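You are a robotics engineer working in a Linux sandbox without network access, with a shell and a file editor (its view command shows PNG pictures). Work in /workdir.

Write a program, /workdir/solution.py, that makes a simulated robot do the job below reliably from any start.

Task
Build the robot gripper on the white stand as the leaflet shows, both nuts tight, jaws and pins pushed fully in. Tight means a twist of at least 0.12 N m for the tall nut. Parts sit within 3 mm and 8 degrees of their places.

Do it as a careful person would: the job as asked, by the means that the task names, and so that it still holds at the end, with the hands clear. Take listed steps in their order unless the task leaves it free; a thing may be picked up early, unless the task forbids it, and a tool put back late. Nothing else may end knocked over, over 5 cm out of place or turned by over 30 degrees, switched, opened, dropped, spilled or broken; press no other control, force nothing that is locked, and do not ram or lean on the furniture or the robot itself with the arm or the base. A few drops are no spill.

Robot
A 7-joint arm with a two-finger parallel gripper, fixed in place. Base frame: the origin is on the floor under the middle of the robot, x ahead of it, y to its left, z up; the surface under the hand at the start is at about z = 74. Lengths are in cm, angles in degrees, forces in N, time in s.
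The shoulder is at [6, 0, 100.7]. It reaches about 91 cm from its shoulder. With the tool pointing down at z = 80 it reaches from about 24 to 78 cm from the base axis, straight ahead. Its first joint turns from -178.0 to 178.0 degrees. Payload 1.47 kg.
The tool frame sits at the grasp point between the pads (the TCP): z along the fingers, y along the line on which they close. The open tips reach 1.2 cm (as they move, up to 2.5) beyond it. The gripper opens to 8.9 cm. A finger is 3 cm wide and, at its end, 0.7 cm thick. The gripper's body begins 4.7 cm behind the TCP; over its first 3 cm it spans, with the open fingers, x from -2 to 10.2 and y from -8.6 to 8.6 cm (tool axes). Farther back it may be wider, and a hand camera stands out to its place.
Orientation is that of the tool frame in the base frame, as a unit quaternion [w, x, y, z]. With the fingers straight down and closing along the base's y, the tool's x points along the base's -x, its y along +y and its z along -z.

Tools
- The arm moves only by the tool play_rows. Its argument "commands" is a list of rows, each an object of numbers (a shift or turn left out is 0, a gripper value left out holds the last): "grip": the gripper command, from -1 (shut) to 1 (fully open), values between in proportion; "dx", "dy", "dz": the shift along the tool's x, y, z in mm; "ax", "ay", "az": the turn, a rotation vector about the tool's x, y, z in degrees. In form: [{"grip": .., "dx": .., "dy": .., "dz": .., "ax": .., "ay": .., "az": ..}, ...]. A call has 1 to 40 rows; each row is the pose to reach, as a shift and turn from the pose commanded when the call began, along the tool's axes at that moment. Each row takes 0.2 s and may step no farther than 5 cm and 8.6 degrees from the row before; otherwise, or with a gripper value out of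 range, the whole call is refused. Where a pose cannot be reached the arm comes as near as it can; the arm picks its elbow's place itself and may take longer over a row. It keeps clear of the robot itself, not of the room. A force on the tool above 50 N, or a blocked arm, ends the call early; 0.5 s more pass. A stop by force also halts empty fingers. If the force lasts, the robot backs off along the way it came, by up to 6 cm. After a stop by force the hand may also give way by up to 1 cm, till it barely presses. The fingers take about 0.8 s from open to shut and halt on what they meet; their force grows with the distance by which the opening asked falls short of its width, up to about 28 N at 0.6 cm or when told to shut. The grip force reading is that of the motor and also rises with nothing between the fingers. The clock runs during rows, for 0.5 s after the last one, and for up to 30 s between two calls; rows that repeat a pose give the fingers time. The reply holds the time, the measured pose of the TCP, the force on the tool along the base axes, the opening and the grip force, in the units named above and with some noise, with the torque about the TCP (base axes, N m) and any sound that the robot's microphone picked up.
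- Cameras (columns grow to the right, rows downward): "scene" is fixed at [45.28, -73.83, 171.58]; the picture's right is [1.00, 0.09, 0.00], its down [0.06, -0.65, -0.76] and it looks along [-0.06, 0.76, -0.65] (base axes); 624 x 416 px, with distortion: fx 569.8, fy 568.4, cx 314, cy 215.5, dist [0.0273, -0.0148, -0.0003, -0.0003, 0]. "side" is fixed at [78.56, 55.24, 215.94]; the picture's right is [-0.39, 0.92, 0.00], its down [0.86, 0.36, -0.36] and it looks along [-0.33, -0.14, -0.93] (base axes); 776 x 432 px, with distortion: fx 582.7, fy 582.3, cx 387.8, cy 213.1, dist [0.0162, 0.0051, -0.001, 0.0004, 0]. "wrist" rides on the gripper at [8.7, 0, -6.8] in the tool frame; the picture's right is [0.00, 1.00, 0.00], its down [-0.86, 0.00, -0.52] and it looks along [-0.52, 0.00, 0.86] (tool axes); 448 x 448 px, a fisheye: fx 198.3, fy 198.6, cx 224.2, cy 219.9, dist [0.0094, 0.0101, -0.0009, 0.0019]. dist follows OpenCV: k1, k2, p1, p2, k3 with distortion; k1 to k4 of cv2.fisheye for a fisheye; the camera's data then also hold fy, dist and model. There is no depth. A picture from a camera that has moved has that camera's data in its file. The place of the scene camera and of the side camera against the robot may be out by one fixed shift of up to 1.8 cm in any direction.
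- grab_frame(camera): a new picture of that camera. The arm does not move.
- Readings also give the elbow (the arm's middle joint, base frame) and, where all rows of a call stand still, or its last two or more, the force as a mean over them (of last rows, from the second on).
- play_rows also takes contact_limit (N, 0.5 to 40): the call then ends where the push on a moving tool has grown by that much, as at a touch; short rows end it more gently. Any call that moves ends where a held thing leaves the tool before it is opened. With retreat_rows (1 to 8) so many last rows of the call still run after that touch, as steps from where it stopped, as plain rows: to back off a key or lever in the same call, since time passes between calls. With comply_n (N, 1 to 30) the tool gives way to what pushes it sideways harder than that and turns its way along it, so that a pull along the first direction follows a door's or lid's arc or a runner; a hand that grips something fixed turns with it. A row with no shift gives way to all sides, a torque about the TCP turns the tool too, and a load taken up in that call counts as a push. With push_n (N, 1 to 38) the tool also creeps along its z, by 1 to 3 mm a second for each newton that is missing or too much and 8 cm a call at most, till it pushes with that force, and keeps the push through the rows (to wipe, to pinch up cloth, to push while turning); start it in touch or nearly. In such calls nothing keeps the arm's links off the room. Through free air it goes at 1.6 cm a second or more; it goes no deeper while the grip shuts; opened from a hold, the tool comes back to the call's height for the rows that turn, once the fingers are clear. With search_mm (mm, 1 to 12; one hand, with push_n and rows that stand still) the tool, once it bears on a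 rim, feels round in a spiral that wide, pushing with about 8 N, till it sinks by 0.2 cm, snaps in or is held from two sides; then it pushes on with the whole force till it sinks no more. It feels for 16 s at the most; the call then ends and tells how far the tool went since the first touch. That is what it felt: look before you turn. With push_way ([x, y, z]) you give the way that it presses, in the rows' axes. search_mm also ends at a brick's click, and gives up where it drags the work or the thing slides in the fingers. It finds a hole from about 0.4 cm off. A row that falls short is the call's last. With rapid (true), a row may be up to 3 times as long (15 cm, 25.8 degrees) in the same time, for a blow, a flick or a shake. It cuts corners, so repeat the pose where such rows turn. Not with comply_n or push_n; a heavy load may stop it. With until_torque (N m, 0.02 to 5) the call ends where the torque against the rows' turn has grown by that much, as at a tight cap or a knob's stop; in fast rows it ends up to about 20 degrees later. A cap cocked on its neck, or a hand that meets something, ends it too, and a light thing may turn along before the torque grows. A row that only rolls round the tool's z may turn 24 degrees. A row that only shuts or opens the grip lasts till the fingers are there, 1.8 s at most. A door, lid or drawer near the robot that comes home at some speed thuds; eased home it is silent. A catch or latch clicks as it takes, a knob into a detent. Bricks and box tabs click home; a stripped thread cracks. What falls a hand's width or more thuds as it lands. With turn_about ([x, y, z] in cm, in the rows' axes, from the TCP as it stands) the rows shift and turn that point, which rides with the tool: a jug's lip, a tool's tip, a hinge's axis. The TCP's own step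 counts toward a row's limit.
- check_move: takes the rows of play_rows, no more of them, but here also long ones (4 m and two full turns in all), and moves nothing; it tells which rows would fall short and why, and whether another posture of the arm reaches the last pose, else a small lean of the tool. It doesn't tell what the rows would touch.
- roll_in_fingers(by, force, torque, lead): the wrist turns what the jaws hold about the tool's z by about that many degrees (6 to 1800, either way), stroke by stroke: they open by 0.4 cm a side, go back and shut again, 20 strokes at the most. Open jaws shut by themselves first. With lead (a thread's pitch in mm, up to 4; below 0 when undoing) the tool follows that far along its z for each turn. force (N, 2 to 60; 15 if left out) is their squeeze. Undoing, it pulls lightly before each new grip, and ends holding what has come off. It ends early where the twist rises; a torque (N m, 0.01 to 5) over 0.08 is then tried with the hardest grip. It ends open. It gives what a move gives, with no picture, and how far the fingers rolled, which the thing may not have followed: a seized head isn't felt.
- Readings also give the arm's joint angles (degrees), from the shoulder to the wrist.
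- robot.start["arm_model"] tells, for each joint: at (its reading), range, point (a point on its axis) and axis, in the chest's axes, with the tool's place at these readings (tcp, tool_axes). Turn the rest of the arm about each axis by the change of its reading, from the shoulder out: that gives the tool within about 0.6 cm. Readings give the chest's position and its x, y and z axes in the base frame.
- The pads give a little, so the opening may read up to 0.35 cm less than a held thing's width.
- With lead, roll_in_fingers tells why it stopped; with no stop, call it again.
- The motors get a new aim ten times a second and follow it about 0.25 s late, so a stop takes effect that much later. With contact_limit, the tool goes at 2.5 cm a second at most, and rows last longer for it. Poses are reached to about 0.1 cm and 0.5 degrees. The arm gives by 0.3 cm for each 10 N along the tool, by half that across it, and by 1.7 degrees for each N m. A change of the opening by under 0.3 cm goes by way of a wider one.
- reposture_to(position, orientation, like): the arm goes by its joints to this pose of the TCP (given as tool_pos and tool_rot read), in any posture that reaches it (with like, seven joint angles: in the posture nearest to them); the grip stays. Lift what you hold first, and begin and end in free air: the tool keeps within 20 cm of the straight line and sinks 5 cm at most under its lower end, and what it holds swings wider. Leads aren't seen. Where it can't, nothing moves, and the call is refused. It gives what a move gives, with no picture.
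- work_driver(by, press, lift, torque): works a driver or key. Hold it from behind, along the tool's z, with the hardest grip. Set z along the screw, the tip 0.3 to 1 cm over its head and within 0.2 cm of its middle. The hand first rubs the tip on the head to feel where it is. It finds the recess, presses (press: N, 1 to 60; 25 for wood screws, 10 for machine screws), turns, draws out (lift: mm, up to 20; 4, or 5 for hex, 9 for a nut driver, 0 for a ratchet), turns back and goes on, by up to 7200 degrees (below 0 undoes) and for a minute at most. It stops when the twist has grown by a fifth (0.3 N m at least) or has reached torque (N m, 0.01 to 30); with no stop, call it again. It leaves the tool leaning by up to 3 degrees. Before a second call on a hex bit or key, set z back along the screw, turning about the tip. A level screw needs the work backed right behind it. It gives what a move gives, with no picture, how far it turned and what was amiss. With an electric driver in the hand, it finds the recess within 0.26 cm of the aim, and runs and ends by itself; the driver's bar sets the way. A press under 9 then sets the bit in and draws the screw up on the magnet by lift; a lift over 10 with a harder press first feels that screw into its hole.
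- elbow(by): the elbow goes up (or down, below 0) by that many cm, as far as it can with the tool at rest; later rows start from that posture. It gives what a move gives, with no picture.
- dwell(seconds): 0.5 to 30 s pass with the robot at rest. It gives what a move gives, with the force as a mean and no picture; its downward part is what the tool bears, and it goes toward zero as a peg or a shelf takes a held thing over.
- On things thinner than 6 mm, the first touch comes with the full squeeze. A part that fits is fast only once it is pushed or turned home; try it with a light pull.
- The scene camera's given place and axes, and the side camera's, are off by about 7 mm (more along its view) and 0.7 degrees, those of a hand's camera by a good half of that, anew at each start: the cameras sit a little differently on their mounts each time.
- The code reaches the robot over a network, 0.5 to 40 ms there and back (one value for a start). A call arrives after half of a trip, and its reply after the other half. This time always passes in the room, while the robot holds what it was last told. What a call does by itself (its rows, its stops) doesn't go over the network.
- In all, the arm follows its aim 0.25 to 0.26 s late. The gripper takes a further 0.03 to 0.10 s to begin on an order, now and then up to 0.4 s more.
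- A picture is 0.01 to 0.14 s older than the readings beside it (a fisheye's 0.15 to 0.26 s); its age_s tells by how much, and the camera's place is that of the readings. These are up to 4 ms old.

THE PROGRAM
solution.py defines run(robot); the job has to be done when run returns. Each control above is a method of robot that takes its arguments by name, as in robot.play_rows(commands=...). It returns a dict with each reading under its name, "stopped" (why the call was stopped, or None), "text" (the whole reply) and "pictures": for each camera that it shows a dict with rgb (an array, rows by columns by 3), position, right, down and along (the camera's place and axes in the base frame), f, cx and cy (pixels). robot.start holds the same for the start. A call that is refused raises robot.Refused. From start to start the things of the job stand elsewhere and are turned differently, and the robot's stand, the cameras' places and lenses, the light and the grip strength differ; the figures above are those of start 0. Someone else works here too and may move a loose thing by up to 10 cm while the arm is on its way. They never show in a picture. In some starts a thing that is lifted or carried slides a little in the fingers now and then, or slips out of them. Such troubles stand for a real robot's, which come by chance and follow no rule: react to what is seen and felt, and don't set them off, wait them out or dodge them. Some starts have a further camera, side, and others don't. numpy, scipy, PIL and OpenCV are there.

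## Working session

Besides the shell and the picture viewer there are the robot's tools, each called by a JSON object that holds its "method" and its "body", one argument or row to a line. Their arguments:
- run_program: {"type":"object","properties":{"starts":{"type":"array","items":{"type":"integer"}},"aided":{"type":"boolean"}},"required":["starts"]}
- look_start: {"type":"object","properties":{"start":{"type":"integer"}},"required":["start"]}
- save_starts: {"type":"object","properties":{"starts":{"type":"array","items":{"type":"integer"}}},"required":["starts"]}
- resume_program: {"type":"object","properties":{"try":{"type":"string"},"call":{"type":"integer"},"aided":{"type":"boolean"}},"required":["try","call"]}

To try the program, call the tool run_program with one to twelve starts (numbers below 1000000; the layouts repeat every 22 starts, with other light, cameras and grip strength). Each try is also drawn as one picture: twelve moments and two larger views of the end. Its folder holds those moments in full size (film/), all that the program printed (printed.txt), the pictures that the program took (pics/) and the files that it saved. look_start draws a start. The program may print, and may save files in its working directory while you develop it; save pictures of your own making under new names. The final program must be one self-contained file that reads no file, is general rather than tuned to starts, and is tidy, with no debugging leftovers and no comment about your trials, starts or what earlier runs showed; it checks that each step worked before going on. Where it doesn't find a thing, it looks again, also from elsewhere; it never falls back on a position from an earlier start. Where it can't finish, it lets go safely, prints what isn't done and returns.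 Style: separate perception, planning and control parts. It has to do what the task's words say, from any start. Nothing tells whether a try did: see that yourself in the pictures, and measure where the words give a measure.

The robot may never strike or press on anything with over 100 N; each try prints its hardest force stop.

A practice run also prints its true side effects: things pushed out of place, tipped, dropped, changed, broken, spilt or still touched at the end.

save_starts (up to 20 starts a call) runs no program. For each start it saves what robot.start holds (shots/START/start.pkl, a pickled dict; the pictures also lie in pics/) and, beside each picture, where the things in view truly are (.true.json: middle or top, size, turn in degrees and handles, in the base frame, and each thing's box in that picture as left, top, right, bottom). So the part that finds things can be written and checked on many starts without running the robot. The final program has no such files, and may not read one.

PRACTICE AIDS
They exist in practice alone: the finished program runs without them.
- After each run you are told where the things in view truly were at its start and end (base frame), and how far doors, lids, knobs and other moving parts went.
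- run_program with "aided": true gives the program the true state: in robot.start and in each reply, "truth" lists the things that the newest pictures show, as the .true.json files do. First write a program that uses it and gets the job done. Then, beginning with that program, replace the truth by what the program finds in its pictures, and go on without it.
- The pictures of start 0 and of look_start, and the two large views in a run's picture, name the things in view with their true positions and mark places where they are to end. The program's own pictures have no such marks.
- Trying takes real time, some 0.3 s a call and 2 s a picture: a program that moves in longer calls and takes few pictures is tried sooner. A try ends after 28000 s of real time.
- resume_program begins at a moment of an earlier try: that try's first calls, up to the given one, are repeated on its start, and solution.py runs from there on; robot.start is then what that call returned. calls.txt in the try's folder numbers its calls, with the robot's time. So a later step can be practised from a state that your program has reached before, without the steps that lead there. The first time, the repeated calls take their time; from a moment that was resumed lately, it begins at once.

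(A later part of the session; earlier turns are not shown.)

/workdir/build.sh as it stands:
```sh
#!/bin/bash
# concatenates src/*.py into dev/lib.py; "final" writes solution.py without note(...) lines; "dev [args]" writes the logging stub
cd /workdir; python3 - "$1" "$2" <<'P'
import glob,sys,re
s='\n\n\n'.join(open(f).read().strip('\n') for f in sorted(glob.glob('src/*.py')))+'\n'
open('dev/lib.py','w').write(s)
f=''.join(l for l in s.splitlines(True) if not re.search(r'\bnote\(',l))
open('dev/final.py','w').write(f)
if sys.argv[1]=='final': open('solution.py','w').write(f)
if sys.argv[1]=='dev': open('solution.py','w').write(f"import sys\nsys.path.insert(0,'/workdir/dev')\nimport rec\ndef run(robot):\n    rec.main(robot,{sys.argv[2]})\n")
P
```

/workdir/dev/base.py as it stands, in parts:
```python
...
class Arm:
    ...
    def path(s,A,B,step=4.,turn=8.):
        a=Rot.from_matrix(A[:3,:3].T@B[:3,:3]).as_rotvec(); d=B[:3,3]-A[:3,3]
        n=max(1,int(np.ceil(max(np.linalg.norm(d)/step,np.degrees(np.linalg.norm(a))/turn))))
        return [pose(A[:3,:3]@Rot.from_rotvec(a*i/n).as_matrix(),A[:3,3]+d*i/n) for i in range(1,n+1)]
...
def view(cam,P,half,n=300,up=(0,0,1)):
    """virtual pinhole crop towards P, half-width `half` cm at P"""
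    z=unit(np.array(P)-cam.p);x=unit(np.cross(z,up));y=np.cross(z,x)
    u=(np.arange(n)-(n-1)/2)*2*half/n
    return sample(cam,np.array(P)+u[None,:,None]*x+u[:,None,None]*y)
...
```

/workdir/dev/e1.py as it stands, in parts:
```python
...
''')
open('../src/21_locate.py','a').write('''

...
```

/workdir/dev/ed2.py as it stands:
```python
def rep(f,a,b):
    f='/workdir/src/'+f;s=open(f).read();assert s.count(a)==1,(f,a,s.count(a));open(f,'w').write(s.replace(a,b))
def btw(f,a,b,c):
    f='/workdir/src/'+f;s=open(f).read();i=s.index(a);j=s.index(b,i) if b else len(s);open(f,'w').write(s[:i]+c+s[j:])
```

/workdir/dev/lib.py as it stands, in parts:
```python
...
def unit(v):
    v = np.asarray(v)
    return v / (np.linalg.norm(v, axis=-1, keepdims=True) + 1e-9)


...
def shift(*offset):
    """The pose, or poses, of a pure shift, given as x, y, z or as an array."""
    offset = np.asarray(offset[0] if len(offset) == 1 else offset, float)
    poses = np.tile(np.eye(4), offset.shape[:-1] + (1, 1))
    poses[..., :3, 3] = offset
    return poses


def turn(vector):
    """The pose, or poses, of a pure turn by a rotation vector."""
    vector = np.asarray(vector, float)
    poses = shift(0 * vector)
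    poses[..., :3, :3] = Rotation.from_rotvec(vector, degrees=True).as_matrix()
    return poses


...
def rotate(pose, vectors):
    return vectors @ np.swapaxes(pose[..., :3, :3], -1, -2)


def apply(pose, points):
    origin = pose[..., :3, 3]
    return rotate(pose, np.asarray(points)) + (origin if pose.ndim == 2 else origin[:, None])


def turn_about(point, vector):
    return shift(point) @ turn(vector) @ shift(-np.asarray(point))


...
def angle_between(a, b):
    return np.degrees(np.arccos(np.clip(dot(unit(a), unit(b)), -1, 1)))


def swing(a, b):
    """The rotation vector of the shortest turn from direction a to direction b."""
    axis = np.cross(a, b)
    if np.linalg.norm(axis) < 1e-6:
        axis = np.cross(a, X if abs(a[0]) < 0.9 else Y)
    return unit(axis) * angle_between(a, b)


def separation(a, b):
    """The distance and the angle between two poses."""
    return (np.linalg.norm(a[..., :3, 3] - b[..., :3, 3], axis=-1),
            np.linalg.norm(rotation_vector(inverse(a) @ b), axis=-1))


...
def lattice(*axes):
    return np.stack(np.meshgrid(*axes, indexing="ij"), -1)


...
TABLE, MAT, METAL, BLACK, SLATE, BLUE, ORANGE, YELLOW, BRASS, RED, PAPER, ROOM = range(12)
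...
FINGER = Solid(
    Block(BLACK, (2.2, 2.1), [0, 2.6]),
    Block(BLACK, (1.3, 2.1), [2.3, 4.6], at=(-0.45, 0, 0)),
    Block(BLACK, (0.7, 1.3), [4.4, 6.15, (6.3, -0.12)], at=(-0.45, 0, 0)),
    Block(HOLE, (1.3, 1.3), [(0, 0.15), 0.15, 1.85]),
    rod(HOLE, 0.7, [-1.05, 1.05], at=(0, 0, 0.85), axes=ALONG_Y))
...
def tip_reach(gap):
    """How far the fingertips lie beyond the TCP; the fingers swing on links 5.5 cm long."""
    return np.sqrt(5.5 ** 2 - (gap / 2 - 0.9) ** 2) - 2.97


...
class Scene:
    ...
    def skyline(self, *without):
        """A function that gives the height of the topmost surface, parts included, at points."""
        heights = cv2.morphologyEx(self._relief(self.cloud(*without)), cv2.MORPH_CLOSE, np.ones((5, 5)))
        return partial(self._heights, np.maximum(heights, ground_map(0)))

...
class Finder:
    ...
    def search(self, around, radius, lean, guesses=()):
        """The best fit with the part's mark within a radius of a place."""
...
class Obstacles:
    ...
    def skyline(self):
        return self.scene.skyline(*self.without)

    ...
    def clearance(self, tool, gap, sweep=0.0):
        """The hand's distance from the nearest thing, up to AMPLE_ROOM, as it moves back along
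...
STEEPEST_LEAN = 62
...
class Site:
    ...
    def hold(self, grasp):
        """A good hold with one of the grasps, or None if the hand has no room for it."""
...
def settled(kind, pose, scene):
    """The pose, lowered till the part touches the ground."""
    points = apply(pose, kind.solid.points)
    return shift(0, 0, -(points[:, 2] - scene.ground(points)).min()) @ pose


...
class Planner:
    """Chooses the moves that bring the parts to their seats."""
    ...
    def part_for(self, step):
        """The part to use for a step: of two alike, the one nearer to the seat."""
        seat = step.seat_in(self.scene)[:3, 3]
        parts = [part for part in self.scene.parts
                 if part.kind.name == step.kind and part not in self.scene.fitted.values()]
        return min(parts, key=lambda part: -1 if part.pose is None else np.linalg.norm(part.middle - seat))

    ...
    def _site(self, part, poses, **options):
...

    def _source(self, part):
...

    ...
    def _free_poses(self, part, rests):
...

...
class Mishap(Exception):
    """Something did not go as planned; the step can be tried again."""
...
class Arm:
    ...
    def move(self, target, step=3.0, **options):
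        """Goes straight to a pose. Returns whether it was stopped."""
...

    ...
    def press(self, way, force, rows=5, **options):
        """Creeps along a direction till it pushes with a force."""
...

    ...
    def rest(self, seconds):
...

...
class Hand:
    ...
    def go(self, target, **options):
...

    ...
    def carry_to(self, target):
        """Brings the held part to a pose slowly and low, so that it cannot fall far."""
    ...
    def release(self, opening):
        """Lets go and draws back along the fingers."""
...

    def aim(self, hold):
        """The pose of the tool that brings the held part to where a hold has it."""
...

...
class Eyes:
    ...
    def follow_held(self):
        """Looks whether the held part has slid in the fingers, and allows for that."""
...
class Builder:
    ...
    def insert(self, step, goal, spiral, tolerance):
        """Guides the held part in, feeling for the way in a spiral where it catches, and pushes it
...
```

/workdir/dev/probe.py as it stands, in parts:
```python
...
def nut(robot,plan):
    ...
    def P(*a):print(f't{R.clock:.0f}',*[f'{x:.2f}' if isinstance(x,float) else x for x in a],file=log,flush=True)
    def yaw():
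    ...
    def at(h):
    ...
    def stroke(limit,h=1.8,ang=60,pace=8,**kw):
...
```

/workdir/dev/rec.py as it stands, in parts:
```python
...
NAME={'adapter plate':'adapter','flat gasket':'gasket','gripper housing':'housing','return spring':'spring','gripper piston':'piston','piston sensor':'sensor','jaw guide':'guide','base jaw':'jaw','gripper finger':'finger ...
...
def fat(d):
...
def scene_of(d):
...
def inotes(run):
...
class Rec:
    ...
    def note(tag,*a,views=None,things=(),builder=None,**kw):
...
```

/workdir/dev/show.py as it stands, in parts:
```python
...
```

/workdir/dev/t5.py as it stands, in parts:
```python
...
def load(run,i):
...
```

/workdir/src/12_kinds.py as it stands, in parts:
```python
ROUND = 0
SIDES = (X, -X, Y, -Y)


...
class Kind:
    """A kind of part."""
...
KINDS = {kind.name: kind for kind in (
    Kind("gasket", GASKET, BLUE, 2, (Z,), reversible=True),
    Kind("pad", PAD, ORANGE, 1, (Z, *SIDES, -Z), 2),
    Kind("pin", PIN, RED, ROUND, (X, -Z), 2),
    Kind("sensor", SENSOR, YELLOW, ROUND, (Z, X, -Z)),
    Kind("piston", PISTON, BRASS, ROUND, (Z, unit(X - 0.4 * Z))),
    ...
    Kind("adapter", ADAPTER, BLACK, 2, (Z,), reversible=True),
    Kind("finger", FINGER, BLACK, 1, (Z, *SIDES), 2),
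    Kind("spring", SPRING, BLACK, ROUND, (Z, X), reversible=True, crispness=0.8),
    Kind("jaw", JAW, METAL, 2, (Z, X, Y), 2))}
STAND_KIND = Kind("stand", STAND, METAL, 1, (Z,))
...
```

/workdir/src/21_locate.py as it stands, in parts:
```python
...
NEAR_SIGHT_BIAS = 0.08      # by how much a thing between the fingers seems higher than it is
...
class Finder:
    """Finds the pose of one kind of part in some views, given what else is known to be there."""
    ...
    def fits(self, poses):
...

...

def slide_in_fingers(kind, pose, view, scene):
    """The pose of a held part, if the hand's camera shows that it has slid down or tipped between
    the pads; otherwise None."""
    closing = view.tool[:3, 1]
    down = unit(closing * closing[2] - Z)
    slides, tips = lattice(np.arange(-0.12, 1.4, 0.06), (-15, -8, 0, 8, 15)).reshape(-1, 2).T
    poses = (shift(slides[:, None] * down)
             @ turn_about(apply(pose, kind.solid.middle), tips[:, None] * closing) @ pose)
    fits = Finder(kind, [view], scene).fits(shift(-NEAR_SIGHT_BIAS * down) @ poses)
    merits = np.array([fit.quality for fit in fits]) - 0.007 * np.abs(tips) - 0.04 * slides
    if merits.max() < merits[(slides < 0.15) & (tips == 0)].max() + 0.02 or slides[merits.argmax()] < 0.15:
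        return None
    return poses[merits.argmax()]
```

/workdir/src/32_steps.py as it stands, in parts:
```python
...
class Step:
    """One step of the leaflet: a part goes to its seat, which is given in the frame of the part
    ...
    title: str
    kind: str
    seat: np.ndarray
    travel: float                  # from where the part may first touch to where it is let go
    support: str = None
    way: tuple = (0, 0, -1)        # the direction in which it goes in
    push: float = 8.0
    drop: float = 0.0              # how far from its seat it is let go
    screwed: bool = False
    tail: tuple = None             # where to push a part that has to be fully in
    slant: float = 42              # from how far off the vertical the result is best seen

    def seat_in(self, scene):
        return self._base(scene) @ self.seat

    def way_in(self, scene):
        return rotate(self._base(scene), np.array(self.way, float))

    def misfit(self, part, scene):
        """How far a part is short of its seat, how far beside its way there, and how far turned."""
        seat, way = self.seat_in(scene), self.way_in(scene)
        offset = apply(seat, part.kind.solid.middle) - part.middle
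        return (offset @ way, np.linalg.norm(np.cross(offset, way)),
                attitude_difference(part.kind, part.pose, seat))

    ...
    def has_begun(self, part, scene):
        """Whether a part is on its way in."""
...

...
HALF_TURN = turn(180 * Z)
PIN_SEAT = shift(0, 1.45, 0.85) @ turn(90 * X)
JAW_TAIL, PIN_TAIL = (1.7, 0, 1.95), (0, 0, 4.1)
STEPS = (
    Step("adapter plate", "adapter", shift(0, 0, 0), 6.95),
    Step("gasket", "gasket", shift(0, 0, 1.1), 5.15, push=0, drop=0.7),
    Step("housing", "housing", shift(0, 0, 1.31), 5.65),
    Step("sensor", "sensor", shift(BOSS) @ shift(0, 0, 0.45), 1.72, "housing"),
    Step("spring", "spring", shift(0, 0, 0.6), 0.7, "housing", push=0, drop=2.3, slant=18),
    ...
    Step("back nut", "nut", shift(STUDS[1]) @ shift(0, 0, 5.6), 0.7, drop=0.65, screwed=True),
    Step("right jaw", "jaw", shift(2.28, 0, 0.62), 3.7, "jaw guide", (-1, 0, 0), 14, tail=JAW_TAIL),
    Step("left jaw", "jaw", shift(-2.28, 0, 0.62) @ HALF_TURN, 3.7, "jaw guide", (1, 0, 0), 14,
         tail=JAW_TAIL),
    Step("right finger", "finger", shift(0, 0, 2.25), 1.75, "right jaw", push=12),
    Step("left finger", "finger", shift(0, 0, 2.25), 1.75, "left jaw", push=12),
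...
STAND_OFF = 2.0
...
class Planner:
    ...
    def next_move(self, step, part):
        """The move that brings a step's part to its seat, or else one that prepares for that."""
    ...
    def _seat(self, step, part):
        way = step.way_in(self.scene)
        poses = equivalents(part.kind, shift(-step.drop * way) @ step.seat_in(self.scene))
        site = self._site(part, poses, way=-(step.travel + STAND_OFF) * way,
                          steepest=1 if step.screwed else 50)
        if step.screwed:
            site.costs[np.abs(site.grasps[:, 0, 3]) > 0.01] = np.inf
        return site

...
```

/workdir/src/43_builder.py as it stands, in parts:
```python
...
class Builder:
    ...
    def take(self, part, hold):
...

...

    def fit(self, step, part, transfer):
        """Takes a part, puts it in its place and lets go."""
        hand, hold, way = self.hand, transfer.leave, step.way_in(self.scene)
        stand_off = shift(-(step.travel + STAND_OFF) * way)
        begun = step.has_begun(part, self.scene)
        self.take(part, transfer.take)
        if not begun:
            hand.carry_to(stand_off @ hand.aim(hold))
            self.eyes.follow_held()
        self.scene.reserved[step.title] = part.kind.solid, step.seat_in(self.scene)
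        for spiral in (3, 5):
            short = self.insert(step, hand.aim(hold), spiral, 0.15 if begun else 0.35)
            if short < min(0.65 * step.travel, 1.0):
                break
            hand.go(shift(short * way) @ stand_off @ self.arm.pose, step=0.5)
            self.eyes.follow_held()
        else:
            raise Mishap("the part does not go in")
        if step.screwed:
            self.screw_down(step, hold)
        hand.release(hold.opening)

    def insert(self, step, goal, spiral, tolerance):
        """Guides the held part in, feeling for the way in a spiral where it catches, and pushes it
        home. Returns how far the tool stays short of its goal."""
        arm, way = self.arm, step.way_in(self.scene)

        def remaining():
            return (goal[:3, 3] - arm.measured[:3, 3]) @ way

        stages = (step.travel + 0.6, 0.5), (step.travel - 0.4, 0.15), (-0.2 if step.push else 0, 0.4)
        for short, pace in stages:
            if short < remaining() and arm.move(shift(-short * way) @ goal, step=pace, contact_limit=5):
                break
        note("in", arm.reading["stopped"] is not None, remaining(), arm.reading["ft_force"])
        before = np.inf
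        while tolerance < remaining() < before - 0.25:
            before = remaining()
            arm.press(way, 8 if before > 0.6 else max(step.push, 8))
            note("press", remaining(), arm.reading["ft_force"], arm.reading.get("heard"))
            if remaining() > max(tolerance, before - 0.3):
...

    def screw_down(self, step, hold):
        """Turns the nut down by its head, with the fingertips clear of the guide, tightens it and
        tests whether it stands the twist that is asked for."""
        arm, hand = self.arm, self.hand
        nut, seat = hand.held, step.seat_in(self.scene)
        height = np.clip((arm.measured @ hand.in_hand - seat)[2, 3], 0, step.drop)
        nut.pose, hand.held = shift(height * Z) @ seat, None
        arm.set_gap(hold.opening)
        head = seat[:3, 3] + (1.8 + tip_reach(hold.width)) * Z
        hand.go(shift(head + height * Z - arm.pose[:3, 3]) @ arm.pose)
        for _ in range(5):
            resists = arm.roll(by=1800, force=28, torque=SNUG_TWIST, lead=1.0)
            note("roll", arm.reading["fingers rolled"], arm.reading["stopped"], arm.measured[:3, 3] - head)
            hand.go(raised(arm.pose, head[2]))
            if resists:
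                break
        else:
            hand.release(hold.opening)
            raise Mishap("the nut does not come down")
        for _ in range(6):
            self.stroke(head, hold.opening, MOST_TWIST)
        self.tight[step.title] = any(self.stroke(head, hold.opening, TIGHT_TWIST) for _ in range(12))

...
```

```bash
cd /workdir/dev; cat > e_.py <<'E'
from t5 import *
K,sc,n=load('015_start33',172);P=Planner(K,sc);step=STEPS[12];part=P.part_for(step)
src=P._source(part);G=src.grasps
for poses in P._free_poses(part,part.kind.rests[:1]):
  for h in (0,.4,.8):
    tgt=P._site(part,shift(h*Z)@poses)
    both=[j for j in range(len(G)) if np.isfinite(src.costs[j].min()+tgt.costs[j].min()) and src.hold(j)]
    print(poses[0][:3,3],h,len(both),sum(bool(tgt.hold(j)) for j in both))
    for j in both[:3]:
        p=tgt.costs[j].argmin();tool=tgt.poses[p]@G[j]
        print('  ',apply(G[j],tip_reach(2.1)*Z),src.grasp_costs[j],tgt.costs[j,p],tgt.obstacles.clearance(tool,2.1),tool[:3,0],src.hold(j).tool[:3,0])
E
python3 e_.py; python3 show.py 015_start41 5 400 195 197 213
```

```text
[ 47.49 -33.54  74.79] 0 29 0
   [-0.86  0.    4.39] 3.1371761821521007 3.377575647704726 -1.562993514881572 [-0.25 -0.43 -0.87] [ 0.57 -0.35  0.74]
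   [-0.52  0.    3.73] 0.9616663128898868 3.379475744214609 -2.2208642927640083 [-0.25 -0.43 -0.87] [ 0.57 -0.35  0.74]
   [-0.79  0.    3.88] 1.4833001144542277 3.378200519009614 -2.065127954583164 [-0.25 -0.43 -0.87] [ 0.57 -0.35  0.74]
[ 47.49 -33.54  74.79] 0.4 33 0
   [-0.86  0.    4.39] 3.1371761821521007 3.377330972047657 -1.1629935148815662 [-0.25 -0.43 -0.87] [ 0.57 -0.35  0.74]
   [-0.52  0.    3.73] 0.9616663128898868 3.3791941225072644 -1.8208642927640029 [-0.25 -0.43 -0.87] [ 0.57 -0.35  0.74]
   [-0.79  0.    3.88] 1.4833001144542277 3.377925429159487 -1.6651279545831585 [-0.25 -0.43 -0.87] [ 0.57 -0.35  0.74]
[ 47.49 -33.54  74.79] 0.8 40 0
   [-0.86  0.    4.39] 3.1371761821521007 3.3771106714379924 -0.762993514881589 [-0.25 -0.43 -0.87] [ 0.57 -0.35  0.74]
   [-0.52  0.    3.73] 0.9616663128898868 3.378935744036754 -1.4208642927640256 [-0.25 -0.43 -0.87] [ 0.57 -0.35  0.74]
   [-0.79  0.    3.88] 1.4833001144542277 3.377675047531583 -1.2651279545831529 [-0.25 -0.43 -0.87] [ 0.57 -0.35  0.74]
[ 36.99 -42.55  74.79] 0 29 0
   [-0.86  0.    4.39] 3.1371761821521007 3.3923836139788177 -1.562993514881586 [ 0.43  0.25 -0.87] [ 0.57 -0.35  0.74]
   [-0.52  0.    3.73] 0.9616663128898868 3.3954671905287253 -2.2208642927640225 [ 0.43  0.25 -0.87] [ 0.57 -0.35  0.74]
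   [-0.79  0.    3.88] 1.4833001144542277 3.3933178246754783 -2.065127954583164 [ 0.43  0.25 -0.87] [ 0.57 -0.35  0.74]
[ 36.99 -42.55  74.79] 0.4 33 0
   [-0.86  0.    4.39] 3.1371761821521007 3.392060666078087 -1.1629935148815804 [ 0.43  0.25 -0.87] [ 0.57 -0.35  0.74]
   [-0.52  0.    3.73] 0.9616663128898868 3.395102405895183 -1.820864292764017 [ 0.43  0.25 -0.87] [ 0.57 -0.35  0.74]
   [-0.79  0.    3.88] 1.4833001144542277 3.392973855436008 -1.6651279545831585 [ 0.43  0.25 -0.87] [ 0.57 -0.35  0.74]
[ 36.99 -42.55  74.79] 0.8 40 0
   [-0.86  0.    4.39] 3.1371761821521007 3.3917516089523003 -0.762993514881589 [ 0.43  0.25 -0.87] [ 0.57 -0.35  0.74]
   [-0.52  0.    3.73] 0.9616663128898868 3.394750755843068 -1.4208642927640256 [ 0.43  0.25 -0.87] [ 0.57 -0.35  0.74]
   [-0.79  0.    3.88] 1.4833001144542277 3.3926434062765973 -1.265127954583167 [ 0.43  0.25 -0.87] [ 0.57 -0.35  0.74]
```

View /workdir/pics/v.png

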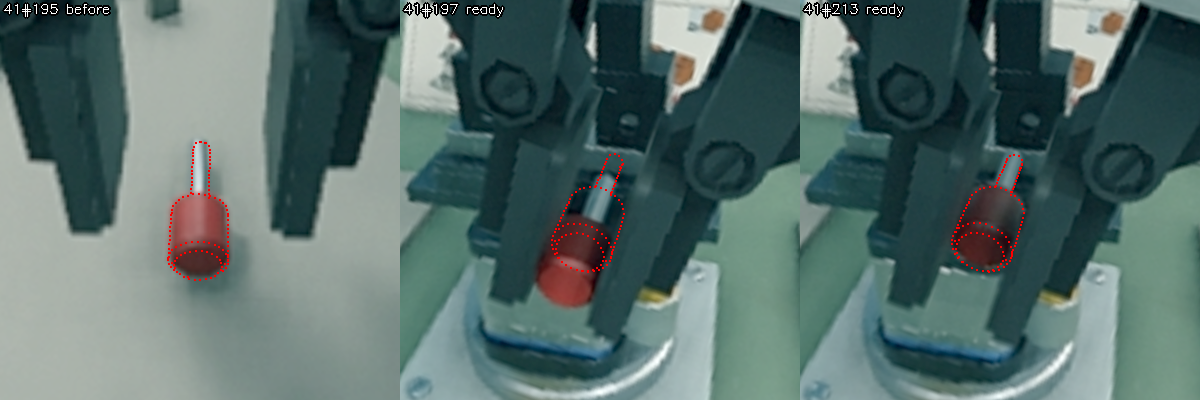

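```bash
cd /workdir
cd dev; cat > ins.py <<'E'
import sys,glob,re
for kind in sys.argv[2:]:
  print('##',kind)
  for f in sorted(glob.glob(f'/workdir/runs/{sys.argv[1]}_start*/log.txt')):
    cur='';out=[]
    for l in open(f):
        w=l.split()
        if len(w)<6:continue
        if w[4]=='STEP':
            cur=l
            if kind in cur:out.append('|')
        elif kind in cur and w[4] in('in','press','search','push','slid'):out.append(w[4][:2]+(w[6] if w[4]=='in' else w[5]))
        elif kind in cur and w[4]=='MISHAP':out.append('M')
    print(f.split('start')[1].split('/')[0],' '.join(out).replace('0.','.'))
E
python3 ins.py 015 "t jaw" finger pin pad; grep -h " home " ../runs/015_start*/log.txt | grep -v STEP | awk '{print $7,$8}' | sort -k1,1 -k2,2n | awk '{a[$1]=a[$1]" "$2}END{for(k in a)print k,a[k]}'; for d in ../runs/015_start*; do echo $(basename $d) $(grep " stroke 0.1[23]" $d/log.txt | awk '{printf "%s/%s ", substr($7,1,1), $(NF-1)}') $(grep -c " stroke 0.18 True" $d/log.txt); done
```

```text
## t jaw
31 | M M in5.00 pr4.96 se3.77 pr3.73 se-.02 pu-.07 | in4.98 pr4.94 se-.01 pu-.09
32 | in-.09 pu-.20 | in5.02 pr4.99 se.01 pu-.07 |
33 | in4.98 pr4.94 se-.07 pu-.12 | in4.94 pr4.91 se-.04 pu-.11
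34 | in4.99 pr4.94 se3.77 pr2.61 pr1.61 pr.87 pr.10 pu-.09 | in4.98 pr4.93 se3.68 pr3.64 se-.10 pu-.17
36 | in5.00 pr4.96 se-.02 pu-.07 | in4.97 pr4.91 se-.03 pu-.10
38 | in4.99 pr4.97 se-.03 pu-.09 | in4.99 pr4.96 se.02 pu-.04 |
39 | in5.09 pr4.95 se-3.60 pu-6.51 M M in5.02 pr4.97 se.04 pu-.05 | in5.02 pr4.98 se-.04 pu-.10
40 | in-.07 pu-.16 | in5.00 pr4.96 se3.75 pr3.71 se.00 pu-.10 |
41 | in4.98 pr4.93 se3.77 pr3.74 se-.02 pu-.11 | in5.02 pr4.98 se3.72 pr3.68 se-.01 pu-.08
42 | in5.01 pr4.96 se-.02 pu-.09 | in5.06 pr5.02 se3.73 pr3.41 pr2.98 pr2.01 pr1.18 pr.29 pu-.04
43 | M in4.98 pr4.96 se3.74 pr3.70 se-.02 pu-.08 | in5.04 pr5.00 se.00 pu-.10 |
## finger
31 | in.03 pu.03 | in.02 pu.02
32 | in.02 pu.01 | in1.43 pr-.00 pu-.01
33 | in.04 pu.02 |
34 | in.02 pu.01 | in.03 pu.02
36 |
38 | in.03 pu.02 | in.03 pu.02
39 | in.04 pu.02 | in.02 pu.00
40 | in.04 pu.05 | M in1.43 pr.01 pu.01
41 | in.01 pu.01 | in.04 pu.04
42 | in.01 pu.01 | in.03 pu.02
43 | in1.47 pr.02 pu.02 | in.02 pu.01
## pin
31 | in-.11 pu-.21 | | in-.09 pu-.18
32 | in2.21 pr1.87 pr.17 pu-.14 | | in-.01 pu-.13
33 
34 | in2.15 pr.57 pr-.25 pu-.26 | in2.32 pr1.13 pr-.00 pu-.07
36 
38 | M M in2.22 pr.79 pr-.08 pu-.11 | in-.04 pu-.10
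39 | in-.03 pu-.13 | in2.16 pr.44 pr-.14 pu-.15 |
40 | in-.04 pu-.12 | | in2.26 pr1.37 pr-.00 pu-.09 |
41 | sl1.14 in1.18 pr1.14 se1.12 in1.15 pr1.11 se1.06 sl.77 M in-.02 pu-.14 | in-.02 pu-.15
42 | in2.30 pr2.19 se-.11 pu-.21 | | in-.04 pu-.12
43 | in2.36 pr1.05 pr.01 pu-.04 | in2.31 pr1.27 pr-.04 pu-.10
## pad
31 | in.03 pu.02 | in.05 pu.04
32 | in.02 pu.01 | in.05 pu.05
33 
34 | in.04 pu.07 | in.01 pu.01
36 
38 | in.03 pu.02 | in.01 pu-.00
39 | in-.00 pu-.00 | in.04 pu.01
40 | in.03 pu.03 | M M in.17 pu.17
41 | in.04 pu.04 | in.06 pu.05
42 | in.00 pu.03 | in-.01 pu-.01
43 | in.05 pu.03 | in.04 pu.04
jaw  0.14 0.15 0.15 0.15 0.16 0.17 0.18 0.18 0.19 0.20 0.20 0.21 0.22 0.22 0.22 0.22 0.23 0.23 0.23 0.24 0.24 0.25
pin  0.13 0.15 0.17 0.18 0.18 0.18 0.18 0.19 0.19 0.19 0.20 0.20 0.21 0.21 0.21 0.22 0.22 0.22 0.23 0.23 0.23 0.24 0.24 0.24
015_start31 T/27.80 T/28.00 0
015_start32 T/28.00 T/27.70 0
015_start33 T/27.80 T/27.70 0
015_start34 F/27.70 T/27.80 F/27.60 F/28.10 F/27.70 F/27.70 T/28.10 0
015_start36 T/28.30 T/27.70 0
015_start38 F/28.40 F/28.10 F/27.80 T/27.60 T/27.70 0
015_start39 T/28.10 T/27.70 0
015_start40 T/27.60 F/27.60 T/28.10 0
015_start41 T/27.40 T/27.90 0
015_start42 T/28.40 T/28.20 0
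015_start43 T/23.10 F/22.50 F/22.90 T/23.00 0
```

```bash
cd /workdir/dev; python3 ins.py 015 adapter gasket housing sensor spring piston guide nut | awk '/^##/{printf "\n%s: ",$2;next}{$1="";printf "%s",$0}'; echo; cat > e_.py <<'E'
import glob,re,numpy as np
for f in sorted(glob.glob('/workdir/runs/01[05]_start*/log.txt')):
    cur='';L=open(f).read().split('\n')
    for i,l in enumerate(L):
        if ' STEP ' in l:cur=' '.join(l.split()[6:8])
        m=re.search(r' ready .*TRUE\[(.*)\] tilt (\S+)',l)
        if m:
            v=np.array(m[1].split(),float)
            if 0.2<np.linalg.norm(v)<3:print(f.split('/')[3],l.split()[0],cur,v,m[2],'=>',L[i+1].split('slid')[1] if 'slid' in L[i+1] else '-')
E
python3 e_.py
```

```text
adapter:  | in.03 pu.01 | in.02 pu-.01 | in-.02 pu-.01 | in-.01 pu-.01 | in.01 pu.00 | in.01 pu.01 | in-.01 pu-.02 | in-.01 pu-.01 | in.02 pu.03 | in.02 pu.00 | sl.48 in.46 pr.53 M
gasket:  | in.01 | in3.56 pr1.90 pr.26 | in-.03 | in-.03 | in3.49 pr1.84 pr.16 | in-.03 | in-.13 | in4.87 pr4.87 se-.15 | in-.05 | in2.59 pr1.05 pr-.36 | in-.04
housing:  | in.00 pu.00 | in.06 pu.04 | in.05 pu.02 | in.13 pu.10 | in.02 pu.01 | in.10 pu.07 | in.03 pu.02 | in-.00 pu-.01 | M in-.01 pu-.01 | in.03 pu.02 | in.04 pu.03
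sensor:  | in-.01 pu-.02 | in.00 pu-.02 | in.02 pu.01 | in.02 pu-.03 | in.01 pu-.01 | in-.02 pu-.03 | in-.00 pu-.02 | in-.01 pu-.05 | in-.01 pu-.03 | in.01 pu-.03 | in-.02 pu-.04
spring:  | M M in.07 | in.03 | in-.00 | in-.04 | in.00 | in.00 | in-.01 | in-.05 | in.00 | in.02 | in-.06
piston:  | in.05 pu.05 | in.05 pu.05 | in1.16 pr.06 pu.06 | in.02 pu.02 | in.06 pu.06 | in.03 pu.03 | in.03 pu.02 | in.02 pu.01 | in.02 pu.02 | in.12 pu.11 | in.03 pu.03
guide:  | in.07 pu.06 | in.18 pu.05 | in.03 pu.02 | in1.66 pr.25 pu.02 | in.03 pu.01 | in-.02 pu-.02 | in.02 pu.02 | in.01 pu.00 | M in-.00 pu-.00 | in.01 pu.00 | in.05 pu.01
nut:  | in.01 pu.01 | in-.01 pu-.01 | in.01 pu.01 | in.39 pr-.08 pu-.08 | in.00 pu.00 | in-.01 pu-.03 | in-.03 pu-.04 | in-.08 pu-.09 | in-.02 pu-.02 | in.01 pu.01 | in-.01 pu-.01 | in-.03 pu-.05 | in-.01 pu-.01 | in-.04 pu-.04 | in-.00 pu-.00 | in-.04 pu-.06 | in-.02 pu-.03 | in.01 pu.00 | in.02 pu.01 | in.01 pu.01 | in-.02 pu-.02 | M in-.03 pu-.04
010_start15 #32 adapter plate [-0.09  0.04 -0.32] 6/0 => -
010_start15 #151 piston 280 [ 0.01 -0.   -0.33] 0/0 => -
010_start15 #270 right jaw [ 0.04  0.09 -0.95] 11/0 => -
010_start2 #299 right pad [ 0.04  0.   -0.31] 1/0 => -
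010_start3 #200 left finger [-0.05  0.05 -0.21] 1/0 => -
010_start5 #43 gasket 277 [-0.03  0.05 -0.22] 0/0 => -
010_start6 #40 adapter plate [ 1.59 -0.03 -0.01] 0/0 => -
010_start6 #74 housing 276 [ 0.05 -0.01 -0.45] 1/0 => -
015_start41 #197 right pin [-1.15  0.02 -0.02] 19/90 =>  1.14 0.00 TRUE[-1.15 -0.28  1.08] tilt 19/90
015_start41 #202 right pin [-1.24 -0.28  1.16] 18/90 => -
015_start41 #206 right pin [-1.25 -0.28  1.24] 21/90 =>  0.77 8.00 TRUE[-1.25 -0.39  1.71] tilt 21/83
015_start43 #28 adapter plate [ 0.    0.04 -0.76] 5/0 =>  0.48 0.00 TRUE[ 0.    0.04 -0.28] tilt 5/0
```

```bash
cd /workdir; cat > solution.py <<'E'
import sys
sys.path.insert(0,'/workdir/dev')
import probe
def plan(stroke,P,arm,yaw,at):
    def roll(h,**kw):
        arm.move(at(h));arm.roll(**kw);P('roll',h,kw,arm.reading['fingers rolled'],arm.reading['strokes'],arm.reading['stopped'],'yaw',yaw())
    roll(1.8,by=1800,force=28,torque=0.10,lead=1.0)
    for i in range(6): stroke(0.18,h=1.6,pace=3,ang=45)
    roll(1.6,by=360,force=15,torque=0.2,lead=1.0)
    roll(1.6,by=360,force=28,torque=0.2,lead=1.0)
    roll(1.6,by=360,force=60,torque=0.2)
    for i in range(2): stroke(0.18,h=1.6,pace=3,ang=45,comply_n=1)
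    for i in range(2): stroke(0.18,h=1.6,pace=0.5,ang=12)
    for i in range(2): stroke(0.18,h=1.6,pace=8,ang=160)
    roll(1.6,by=360,force=15,torque=0.2,lead=1.0)
def run(robot):
    probe.nut(robot,plan)
E
```

```text
(no output)
```

{"method": "resume_program", "body": {
  "try": "012_start4",
  "call": 406,
  "aided": true
}}

```text
start 4: the program ran to its end; ended at 990 s after 84 calls; force stops 0; side effects: none; picture: runs/016_start4/film.png
truly, at the start (base frame, cm): adapter plate middle [29.0, 36.9, 75.0], turned 47.0 degrees; flat gasket middle [26.3, 58.3, 75.8], turned -39.0 degrees; gripper housing middle [18.0, 63.1, 76.6], turned 138.0 degrees; return spring middle [33.4, 68.0, 74.8], turned -53.0 degrees; gripper piston middle [26.8, 48.1, 76.5], turned 29.0 degrees; piston sensor middle [47.3, 50.9, 76.2], turned -4.0 degrees; jaw guide middle [77.9, 27.9, 75.0], turned 54.0 degrees; base jaw middle [32.3, 29.9, 76.0], turned -122.0 degrees; gripper finger middle [46.0, 11.1, 77.1], turned 172.0 degrees; locking pin middle [34.8, 43.7, 74.7], turned -68.0 degrees; finger pad middle [59.6, 1.5, 75.8], turned 51.0 degrees; base jaw middle [45.1, 26.5, 76.8], turned 156.0 degrees; gripper finger middle [51.8, 4.3, 77.1], turned 105.0 degrees; locking pin middle [56.6, 22.7, 75.5], turned -85.0 degrees; finger pad middle [73.4, 13.0, 75.4], turned 78.0 degrees; tall nut middle [62.6, 12.6, 76.1], turned 159.0 degrees
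truly, at the end (base frame, cm): adapter plate middle [41.8, 38.9, 77.5], turned 135.0 degrees; flat gasket middle [41.8, 38.9, 78.2], turned -45.0 degrees; gripper housing middle [42.5, 38.1, 80.1], turned -45.0 degrees; gripper piston middle [41.8, 38.8, 82.2], turned 9.0 degrees; piston sensor middle [42.4, 34.5, 80.9], turned 83.0 degrees; jaw guide middle [41.7, 38.8, 82.9], turned -45.0 degrees; base jaw middle [32.3, 29.9, 76.0], turned -122.0 degrees; gripper finger middle [46.0, 11.1, 77.1], turned 172.0 degrees; locking pin middle [55.3, 11.1, 75.5], turned 136.0 degrees; finger pad middle [59.6, 1.5, 75.8], turned 51.0 degrees; base jaw middle [45.1, 26.5, 76.8], turned 156.0 degrees; gripper finger middle [51.8, 4.3, 77.1], turned 105.0 degrees; locking pin middle [56.6, 22.7, 75.5], turned -85.0 degrees; finger pad middle [73.4, 13.0, 75.4], turned 78.0 degrees; tall nut middle [39.6, 36.8, 83.9], turned 159.0 degrees; tall nut middle [70.4, 6.6, 75.3], turned 84.0 degrees
```

```bash
cd /workdir; cat runs/016_start4/log.txt | cut -c1-220
```

```text
t0 start (40.0, 84.0) [-0.    0.06  4.05] [ 42.2  12.8   5.7 118.3  -1.9  49.7 155. ]
t738 roll 1.80 {'by': 1800, 'force': 28, 'torque': 0.1, 'lead': 1.0} 208.00 4 the twist at the wrist rose to the torque asked for yaw (-175.0, 83.9)
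t745 lim 0.18 h 1.60 pace 3 {} turned 45 tq -0.07 f0 [0.6, -0.5, -0.2] f1 [-1.4, 2.2, 1.6] gap 1.61 27.80 yaw (177.0, 83.9)  
t753 lim 0.18 h 1.60 pace 3 {} turned 45 tq -0.08 f0 [-1.7, 0.9, 0.9] f1 [-0.1, 2.4, 1.0] gap 1.63 27.70 yaw (175.0, 83.9)  
t762 lim 0.18 h 1.60 pace 3 {} turned 45 tq -0.06 f0 [0.6, 3.0, 0.9] f1 [0.7, 0.5, 0.3] gap 1.63 27.50 yaw (174.0, 83.9)  
t771 lim 0.18 h 1.60 pace 3 {} turned 44 tq -0.09 f0 [0.1, 0.2, 0.2] f1 [-0.5, 0.7, 0.8] gap 1.65 27.60 yaw (172.0, 83.9)  
t784 lim 0.18 h 1.60 pace 3 {} turned 44 tq -0.09 f0 [-0.6, -1.1, 0.2] f1 [-2.9, 1.4, 0.3] gap 1.64 28.10 yaw (171.0, 83.9)  
t792 lim 0.18 h 1.60 pace 3 {} turned 45 tq -0.04 f0 [-2.7, 2.9, -0.7] f1 [-0.6, 2.5, 2.3] gap 1.64 28.00 yaw (170.0, 83.9)  
t821 roll 1.60 {'by': 360, 'force': 15, 'torque': 0.2, 'lead': 1.0} 110.00 4 it turns too hard, or the strokes slip, at about 0.17 N m yaw (168.0, 83.9)
t850 roll 1.60 {'by': 360, 'force': 28, 'torque': 0.2, 'lead': 1.0} 196.00 4 the twist at the wrist rose to the torque asked for yaw (166.0, 83.9)
t884 roll 1.60 {'by': 360, 'force': 60, 'torque': 0.2} 360.00 3 None yaw (164.0, 83.9)
t892 lim 0.18 h 1.60 pace 3 {'comply_n': 1} turned 45 tq -0.08 f0 [0.9, 2.4, 0.2] f1 [-0.7, 0.3, 1.0] gap 1.66 28.50 yaw (163.0, 83.9)  
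t906 lim 0.18 h 1.60 pace 3 {'comply_n': 1} turned 45 tq -0.12 f0 [-0.2, -0.1, 0.5] f1 [-0.4, -0.2, -0.2] gap 1.61 27.60 yaw (163.0, 83.9)  
t916 lim 0.18 h 1.60 pace 0.50 {} turned 12 tq -0.07 f0 [-0.1, 0.6, 1.3] f1 [-0.1, -0.7, -0.8] gap 1.64 28.20 yaw (162.0, 83.9)  
t926 lim 0.18 h 1.60 pace 0.50 {} turned 12 tq -0.01 f0 [-0.5, 0.5, -0.1] f1 [0.6, 1.4, -0.1] gap 1.64 27.50 yaw (162.0, 83.9)  
t943 lim 0.18 h 1.60 pace 8 {} turned 160 tq -0.06 f0 [-1.9, 1.0, -0.3] f1 [0.2, 2.5, 0.0] gap 1.61 28.10 yaw (161.0, 83.9)  
t959 lim 0.18 h 1.60 pace 8 {} turned 160 tq -0.13 f0 [-0.2, 1.7, 0.2] f1 [-0.4, -0.5, 0.2] gap 1.63 28.10 yaw (160.0, 83.9)  
t990 roll 1.60 {'by': 360, 'force': 15, 'torque': 0.2, 'lead': 1.0} 360.00 4 None yaw (159.0, 83.9)
```

```bash
cd /workdir/dev; cat > e_.py <<'E'
from ed2 import *
rep('12_kinds.py','Kind("finger", FINGER, BLACK, 1, (Z, *SIDES), 2)','Kind("finger", FINGER, BLACK, 1, (Z, X, Y, -Y, unit(-X - 0.325 * Z)), 2)')
rep('12_kinds.py','(Z, *SIDES, -Z), 2)','(Z, X, -X, Y, -Y, -Z), 2)')
rep('12_kinds.py','SIDES = (X, -X, Y, -Y)\n','')
rep('12_kinds.py','(Z, X, Y), 2))}','(Z, X, Y), 2, crispness=0.87))}')
rep('32_steps.py','steepest=1 if step.screwed else 50)','steepest=1 if step.screwed else STEEPEST_LEAN)')
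btw('21_locate.py','def slide_in_fingers',None,'''def slide_in_fingers(kind, pose, view, scene):
    """The pose of a held part, if the hand's camera shows that it has slid down or along between
    the pads, or tipped there; otherwise None."""
    closing = view.tool[:3, 1]
    down = unit(closing * closing[2] - Z)
    ways, slides, tips = lattice((0, 90, -90), np.arange(-0.12, 1.8, 0.06), (-15, -8, 0, 8, 15)
                                 ).reshape(-1, 3, 1).transpose(1, 0, 2)
    moves = slides * rotate(turn(ways * closing), down[None])[:, 0]
    poses = shift(moves) @ turn_about(apply(pose, kind.solid.middle), tips * closing) @ pose
    finder = Finder(kind, [view], scene)
    merits = np.array([[fit.quality] for batch in np.split(poses, 3)
                       for fit in finder.fits(shift(-NEAR_SIGHT_BIAS * down) @ batch)])
    merits -= 0.007 * np.abs(tips) + 0.04 * slides + 0.03 * (ways != 0)
    best = merits.argmax()
    if merits[best] < merits[(slides < 0.15) & (tips == 0)].max() + 0.02 or slides[best] < 0.15:
        return None
    return poses[best]
''')
E
python3 e_.py; cd ..; ./build.sh; cd dev; cat > t6.py <<'E'
from rec import *
import glob,sys
t0=time.time();cnt=0
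for d in sorted(glob.glob(f'/workdir/runs/{sys.argv[1]}_start*')):
    run=d.split('/')[-1]
    for i,n in enumerate(inotes(run)):
        if n['tag']!='ready' or not n['views']:continue
        k,T=n['things'][0];kind=KINDS[k];m=apply(T,kind.solid.middle)
        c=[np.array(x['centre']) for x in n['truth'] or () if NAME.get(x['name'])==k and np.linalg.norm(x['centre']-m)<3]
        tr=c[0]-m if c else None
        P=slide_in_fingers(kind,T,fat(n['views'][0]),scene_of(n['state']));cnt+=1
        if P is not None or (tr is not None and np.linalg.norm(tr)>.2):
            print(run,i,k,'true',tr,'found',None if P is None else (apply(P,kind.solid.middle)-m,round(separation(P,T)[1])),flush=True)
print(cnt,(time.time()-t0)/cnt)
E
python3 t6.py 015 > /tmp/a1 & python3 t6.py 010; wait; cat /tmp/a1
```

```text
010_start15 32 adapter true [-0.09  0.04 -0.32] found None
010_start15 151 piston true [ 0.01 -0.   -0.33] found (array([ 0. , -0. , -0.3]), 0)
010_start15 270 jaw true [ 0.04  0.09 -0.95] found (array([ 0. , -0. , -0.3]), 0)
010_start2 299 pad true [ 0.04  0.   -0.31] found (array([-0. , -0. , -0.3]), 0)
010_start3 200 finger true [-0.05  0.05 -0.21] found (array([-0.  , -0.  , -0.18]), 0)
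010_start5 43 gasket true [-0.03  0.05 -0.22] found (array([-0.  ,  0.  , -0.24]), 0)
010_start6 40 adapter true [ 1.59 -0.03 -0.01] found (array([1.62, 0.  , 0.  ]), 0)
010_start6 74 housing true [ 0.05 -0.01 -0.45] found (array([ 0.  ,  0.  , -0.48]), 0)
162 1.110017321727894
015_start41 197 pin true [-1.15  0.02 -0.02] found (array([-1.2 ,  0.01,  0.  ]), 0)
015_start41 202 pin true [-1.24 -0.28  1.16] found None
015_start41 206 pin true [-1.25 -0.28  1.24] found (array([ 0.  ,  0.11, -0.47]), 8)
015_start43 28 adapter true [ 0.    0.04 -0.76] found (array([ 0.  , -0.  , -0.48]), 0)
180 1.0759478860431246
```

```bash
cd /workdir/dev; cat > e_.py <<'E'
from ed2 import *
f='32_steps.py'
rep(f,'''    screwed: bool = False
''','''    rise: float = 0.0              # from how much higher it comes, to clear a ledge
    screwed: bool = False
''')
btw(f,'    Step("right jaw"','    Step("right finger"','''    Step("right jaw", "jaw", JAW_SEAT, 3.7, "jaw guide", (-1, 0, 0), 14, rise=0.6, tail=JAW_TAIL),
    Step("left jaw", "jaw", HALF_TURN @ JAW_SEAT, 3.7, "jaw guide", (1, 0, 0), 14, rise=0.6, tail=JAW_TAIL),
''')
rep(f,'PIN_SEAT = shift(0, 1.45, 0.85) @ turn(90 * X)','JAW_SEAT, PIN_SEAT = shift(2.28, 0, 0.67), shift(0, 1.45, 0.85) @ turn(90 * X)')
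rep(f,'''    def misfit(self''','''    def stand_off(self, scene):
        """The vector from where the part is let go to where its way in begins."""
        return self.rise * Z - (self.travel + STAND_OFF) * self.way_in(scene)

    def misfit(self''')
rep(f,'''way=-(step.travel + STAND_OFF) * way,''','''way=step.stand_off(self.scene),''')
f='43_builder.py'
btw(f,'    def fit(self','    def screw_down','''    def fit(self, step, part, transfer):
        """Takes a part, puts it in its place and lets go."""
        hand, hold = self.hand, transfer.leave
        begun = step.has_begun(part, self.scene)
        self.take(part, transfer.take)
        if not begun:
            hand.carry_to(shift(step.stand_off(self.scene)) @ hand.aim(hold))
            self.eyes.follow_held()
        self.scene.reserved[step.title] = part.kind.solid, step.seat_in(self.scene)
        for spiral in (3, 5):
            if self.insert(step, hand.aim(hold), spiral, 0.15 if begun else 0.35):
                break
            self.eyes.follow_held()
        else:
            raise Mishap("the part does not go in")
        if step.screwed:
            self.screw_down(step, hold)
        hand.release(hold.opening)

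    def insert(self, step, goal, spiral, tolerance):
        """Guides the held part in, feeling for the way in a spiral where it catches, and pushes it
        home. If that fails, draws it back and returns False."""
        arm, way = self.arm, step.way_in(self.scene)

        def remaining():
            return (goal - arm.measured)[:3, 3] @ way

        def on_track():
            beside = np.linalg.norm(np.cross((goal - arm.measured)[:3, 3], way))
            return beside < 0.9 and remaining() > -0.7 - step.drop

        stages = (step.travel + 0.6, 0.5), (step.travel - 0.4, 0.15), (-0.2 if step.push else 0, 0.4)
        for short, pace in stages:
            if short < remaining() and arm.move(shift(-short * way) @ goal, step=pace, contact_limit=5):
                break
        note("in", arm.reading["stopped"] is not None, remaining(), arm.reading["ft_force"])
        before = np.inf
        while tolerance < remaining() < before - 0.25 and on_track():
            before = remaining()
            arm.press(way, 8 if before > 0.6 else max(step.push, 8))
            note("press", remaining(), arm.reading["ft_force"], arm.reading.get("heard"))
            if remaining() > max(tolerance, before - 0.3):
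                arm.press(way, max(step.push, 8), search_mm=spiral)
                note("search", remaining(), arm.reading["ft_force"], arm.reading.get("heard"), (arm.reading["stopped"] or "")[17:50])
        if not on_track() or remaining() > min(0.65 * step.travel, 1.0):
            self.hand.go(shift((remaining() - step.travel - 0.6) * way) @ arm.pose, step=0.5)
            self.hand.go(shift((step.travel + 0.6) * way + step.stand_off(self.scene)) @ arm.pose, step=0.5)
            return False
        if step.push:
            arm.press(way, step.push)
            note("push", remaining(), arm.reading["ft_force"], arm.reading.get("heard"))
        return True

''')
E
python3 e_.py; cd ..; ./build.sh; cd dev; cat > t7.py <<'E'
"""planner stress test: a part lies anyhow anywhere; simulate moves"""
from rec import *
import sys,glob
rng=np.random.default_rng(int(sys.argv[1]));runs=sorted(glob.glob('/workdir/runs/015_start*'))
S={}
for d in runs:
    r=d.split('/')[-1]
    if os.path.exists(f'/tmp/st_{r}.pkl'):S[r]=pickle.load(open(f'/tmp/st_{r}.pkl','rb'));continue
    S[r]={}
    for n in inotes(r):
        if n['tag']=='STEP':S[r].setdefault(n['a'][0],(n['kin'],n['state']))
    pickle.dump(S[r],open(f'/tmp/st_{r}.pkl','wb'))
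def desc(m):
    t=m.transfer
    return f"{'' if m.final else '*'}{m.part.kind.name[:3]} c{t.cost:.1f} w{t.take.width:.1f} l{angle_between(t.take.tool[:3,2],-Z):.0f}/{angle_between(t.leave.tool[:3,2],-Z):.0f}"
T0=time.time();cnt=0;steps=list(map(int,sys.argv[3].split(',')))
while time.time()-T0<float(sys.argv[2]):
    r=rng.choice(list(S));i=rng.choice(steps)
    if i not in S[r]:continue
    K,st=S[r][i];sc=scene_of(st);P=Planner(K,sc);step=STEPS[i];p=P.part_for(step);ri=rng.integers(len(p.kind.rests));rest=p.kind.rests[ri]
    if ri==0 and len(p.kind.rests)>1:continue
    xy=rng.uniform((-45,-17),(45,14)) if rng.random()<.5 else rng.uniform(-14,14,2)
    spot=apply(sc.stand,np.r_[xy,0.]);reach=np.linalg.norm((spot-K.shoulder)[:2])
    if reach>77:continue
    T=settled(p.kind,shift(spot)@turn(rng.uniform(0,360)*Z)@turn(swing(rest,Z))@shift(-p.kind.solid.middle),sc)
    pts=apply(T,p.kind.solid.points)
    if np.ptp(sc.skyline(p)(pts))>.05 or pts[:,2].min()>75.2 or (sc.skyline(p)(pts)>pts[:,2].min()+.1).any():continue
    p.pose=T;out=[];t=time.time();cnt+=1;ok=False
    for k in range(6):
        m=P.next_move(step,p)
        if m is None:out.append('NONE');break
        out.append(desc(m))
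        if m.final:ok=True;break
        m.part.pose=settled(m.part.kind,m.transfer.leave.part,sc)
    print('ok ' if ok else 'BAD',r[-2:],step.kind,rest.round(1),xy.round(0),round(reach),' | '.join(out),f'{time.time()-t:.0f}s',flush=True)
    if not ok:pickle.dump((r,i,T),open(f'/tmp/bad_{sys.argv[1]}_{cnt}.pkl','wb'))
E
python3 t7.py 0 1 3 ; (python3 t7.py 1 400 3,4,5,7,9 > /tmp/b1 2>&1 & python3 t7.py 2 400 11,12,12,13,15,16 > /tmp/b2 2>&1; wait); cat /tmp/b1 /tmp/b2 | awk '{print $1,$3}' | sort | uniq -c; grep -hn -v "^ok" /tmp/b1 /tmp/b2 | cut -c1-200 | head -50
```

```text
ok  42 sensor [1. 0. 0.] [-41. -16.] 42 *sen c6.4 w1.5 l30/60 | sen c0.7 w1.5 l0/0 1s
     11 BAD finger
      1 BAD jaw
     15 BAD piston
     25 ok finger
     34 ok jaw
     34 ok nut
     26 ok pad
     12 ok pin
     37 ok sensor
     19 ok spring
14:BAD 40 piston [ 0.9  0.  -0.4] [ -6. -10.] 31 *pin c1.6 w1.4 l3/0 | *gui c0.0 w3.2 l0/0 | NONE 12s
24:BAD 33 piston [ 0.9  0.  -0.4] [25. -8.] 49 NONE 4s
37:BAD 36 piston [ 0.9  0.  -0.4] [ 0. 12.] 60 *gui c0.3 w3.2 l10/0 | NONE 8s
44:BAD 41 piston [ 0.9  0.  -0.4] [-18.   1.] 42 NONE 3s
53:BAD 42 piston [ 0.9  0.  -0.4] [37. 13.] 70 *jaw c1.5 w2.2 l15/15 | NONE 7s
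60:BAD 40 piston [ 0.9  0.  -0.4] [ 7. 12.] 56 NONE 4s
67:BAD 34 piston [ 0.9  0.  -0.4] [ 2. 14.] 67 NONE 4s
73:BAD 43 piston [ 0.9  0.  -0.4] [-16.   2.] 50 NONE 4s
74:BAD 40 piston [ 0.9  0.  -0.4] [19. -2.] 50 *fin c0.1 w2.1 l0/0 | NONE 7s
77:BAD 42 piston [ 0.9  0.  -0.4] [5. 9.] 51 *jaw c1.5 w2.2 l15/15 | NONE 7s
78:BAD 40 piston [ 0.9  0.  -0.4] [-8.  3.] 44 NONE 4s
85:BAD 43 piston [ 0.9  0.  -0.4] [37.  2.] 67 NONE 4s
99:BAD 31 jaw [0. 1. 0.] [-1. 13.] 67 NONE 1s
100:BAD 34 piston [ 0.9  0.  -0.4] [  6. -12.] 42 *pad c0.0 w2.2 l0/0 | NONE 8s
122:BAD 36 piston [ 0.9  0.  -0.4] [-25.  13.] 66 *gui c0.3 w3.2 l10/0 | NONE 9s
129:BAD 41 piston [ 0.9  0.  -0.4] [-25.  -7.] 37 NONE 4s
14:BAD 38 finger [-1.  -0.  -0.3] [15.  6.] 57 NONE 24s
29:BAD 33 finger [-1.  -0.  -0.3] [-22. -16.] 26 NONE 15s
30:BAD 31 finger [-1.  -0.  -0.3] [ 32. -12.] 61 NONE 24s
33:BAD 31 finger [-1.  -0.  -0.3] [-19.   4.] 58 NONE 24s
41:BAD 41 finger [-1.  -0.  -0.3] [18.  6.] 56 NONE 20s
49:BAD 38 finger [-1.  -0.  -0.3] [-7. 11.] 64 NONE 22s
63:BAD 32 finger [-1.  -0.  -0.3] [  4. -10.] 32 NONE 20s
64:BAD 34 finger [-1.  -0.  -0.3] [ 1. 10.] 63 NONE 23s
68:BAD 38 finger [-1.  -0.  -0.3] [-3.  8.] 60 NONE 1s
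73:BAD 40 finger [-1.  -0.  -0.3] [44. 11.] 76 NONE 20s
74:BAD 32 finger [-1.  -0.  -0.3] [-14.   7.] 50 NONE 19s
```

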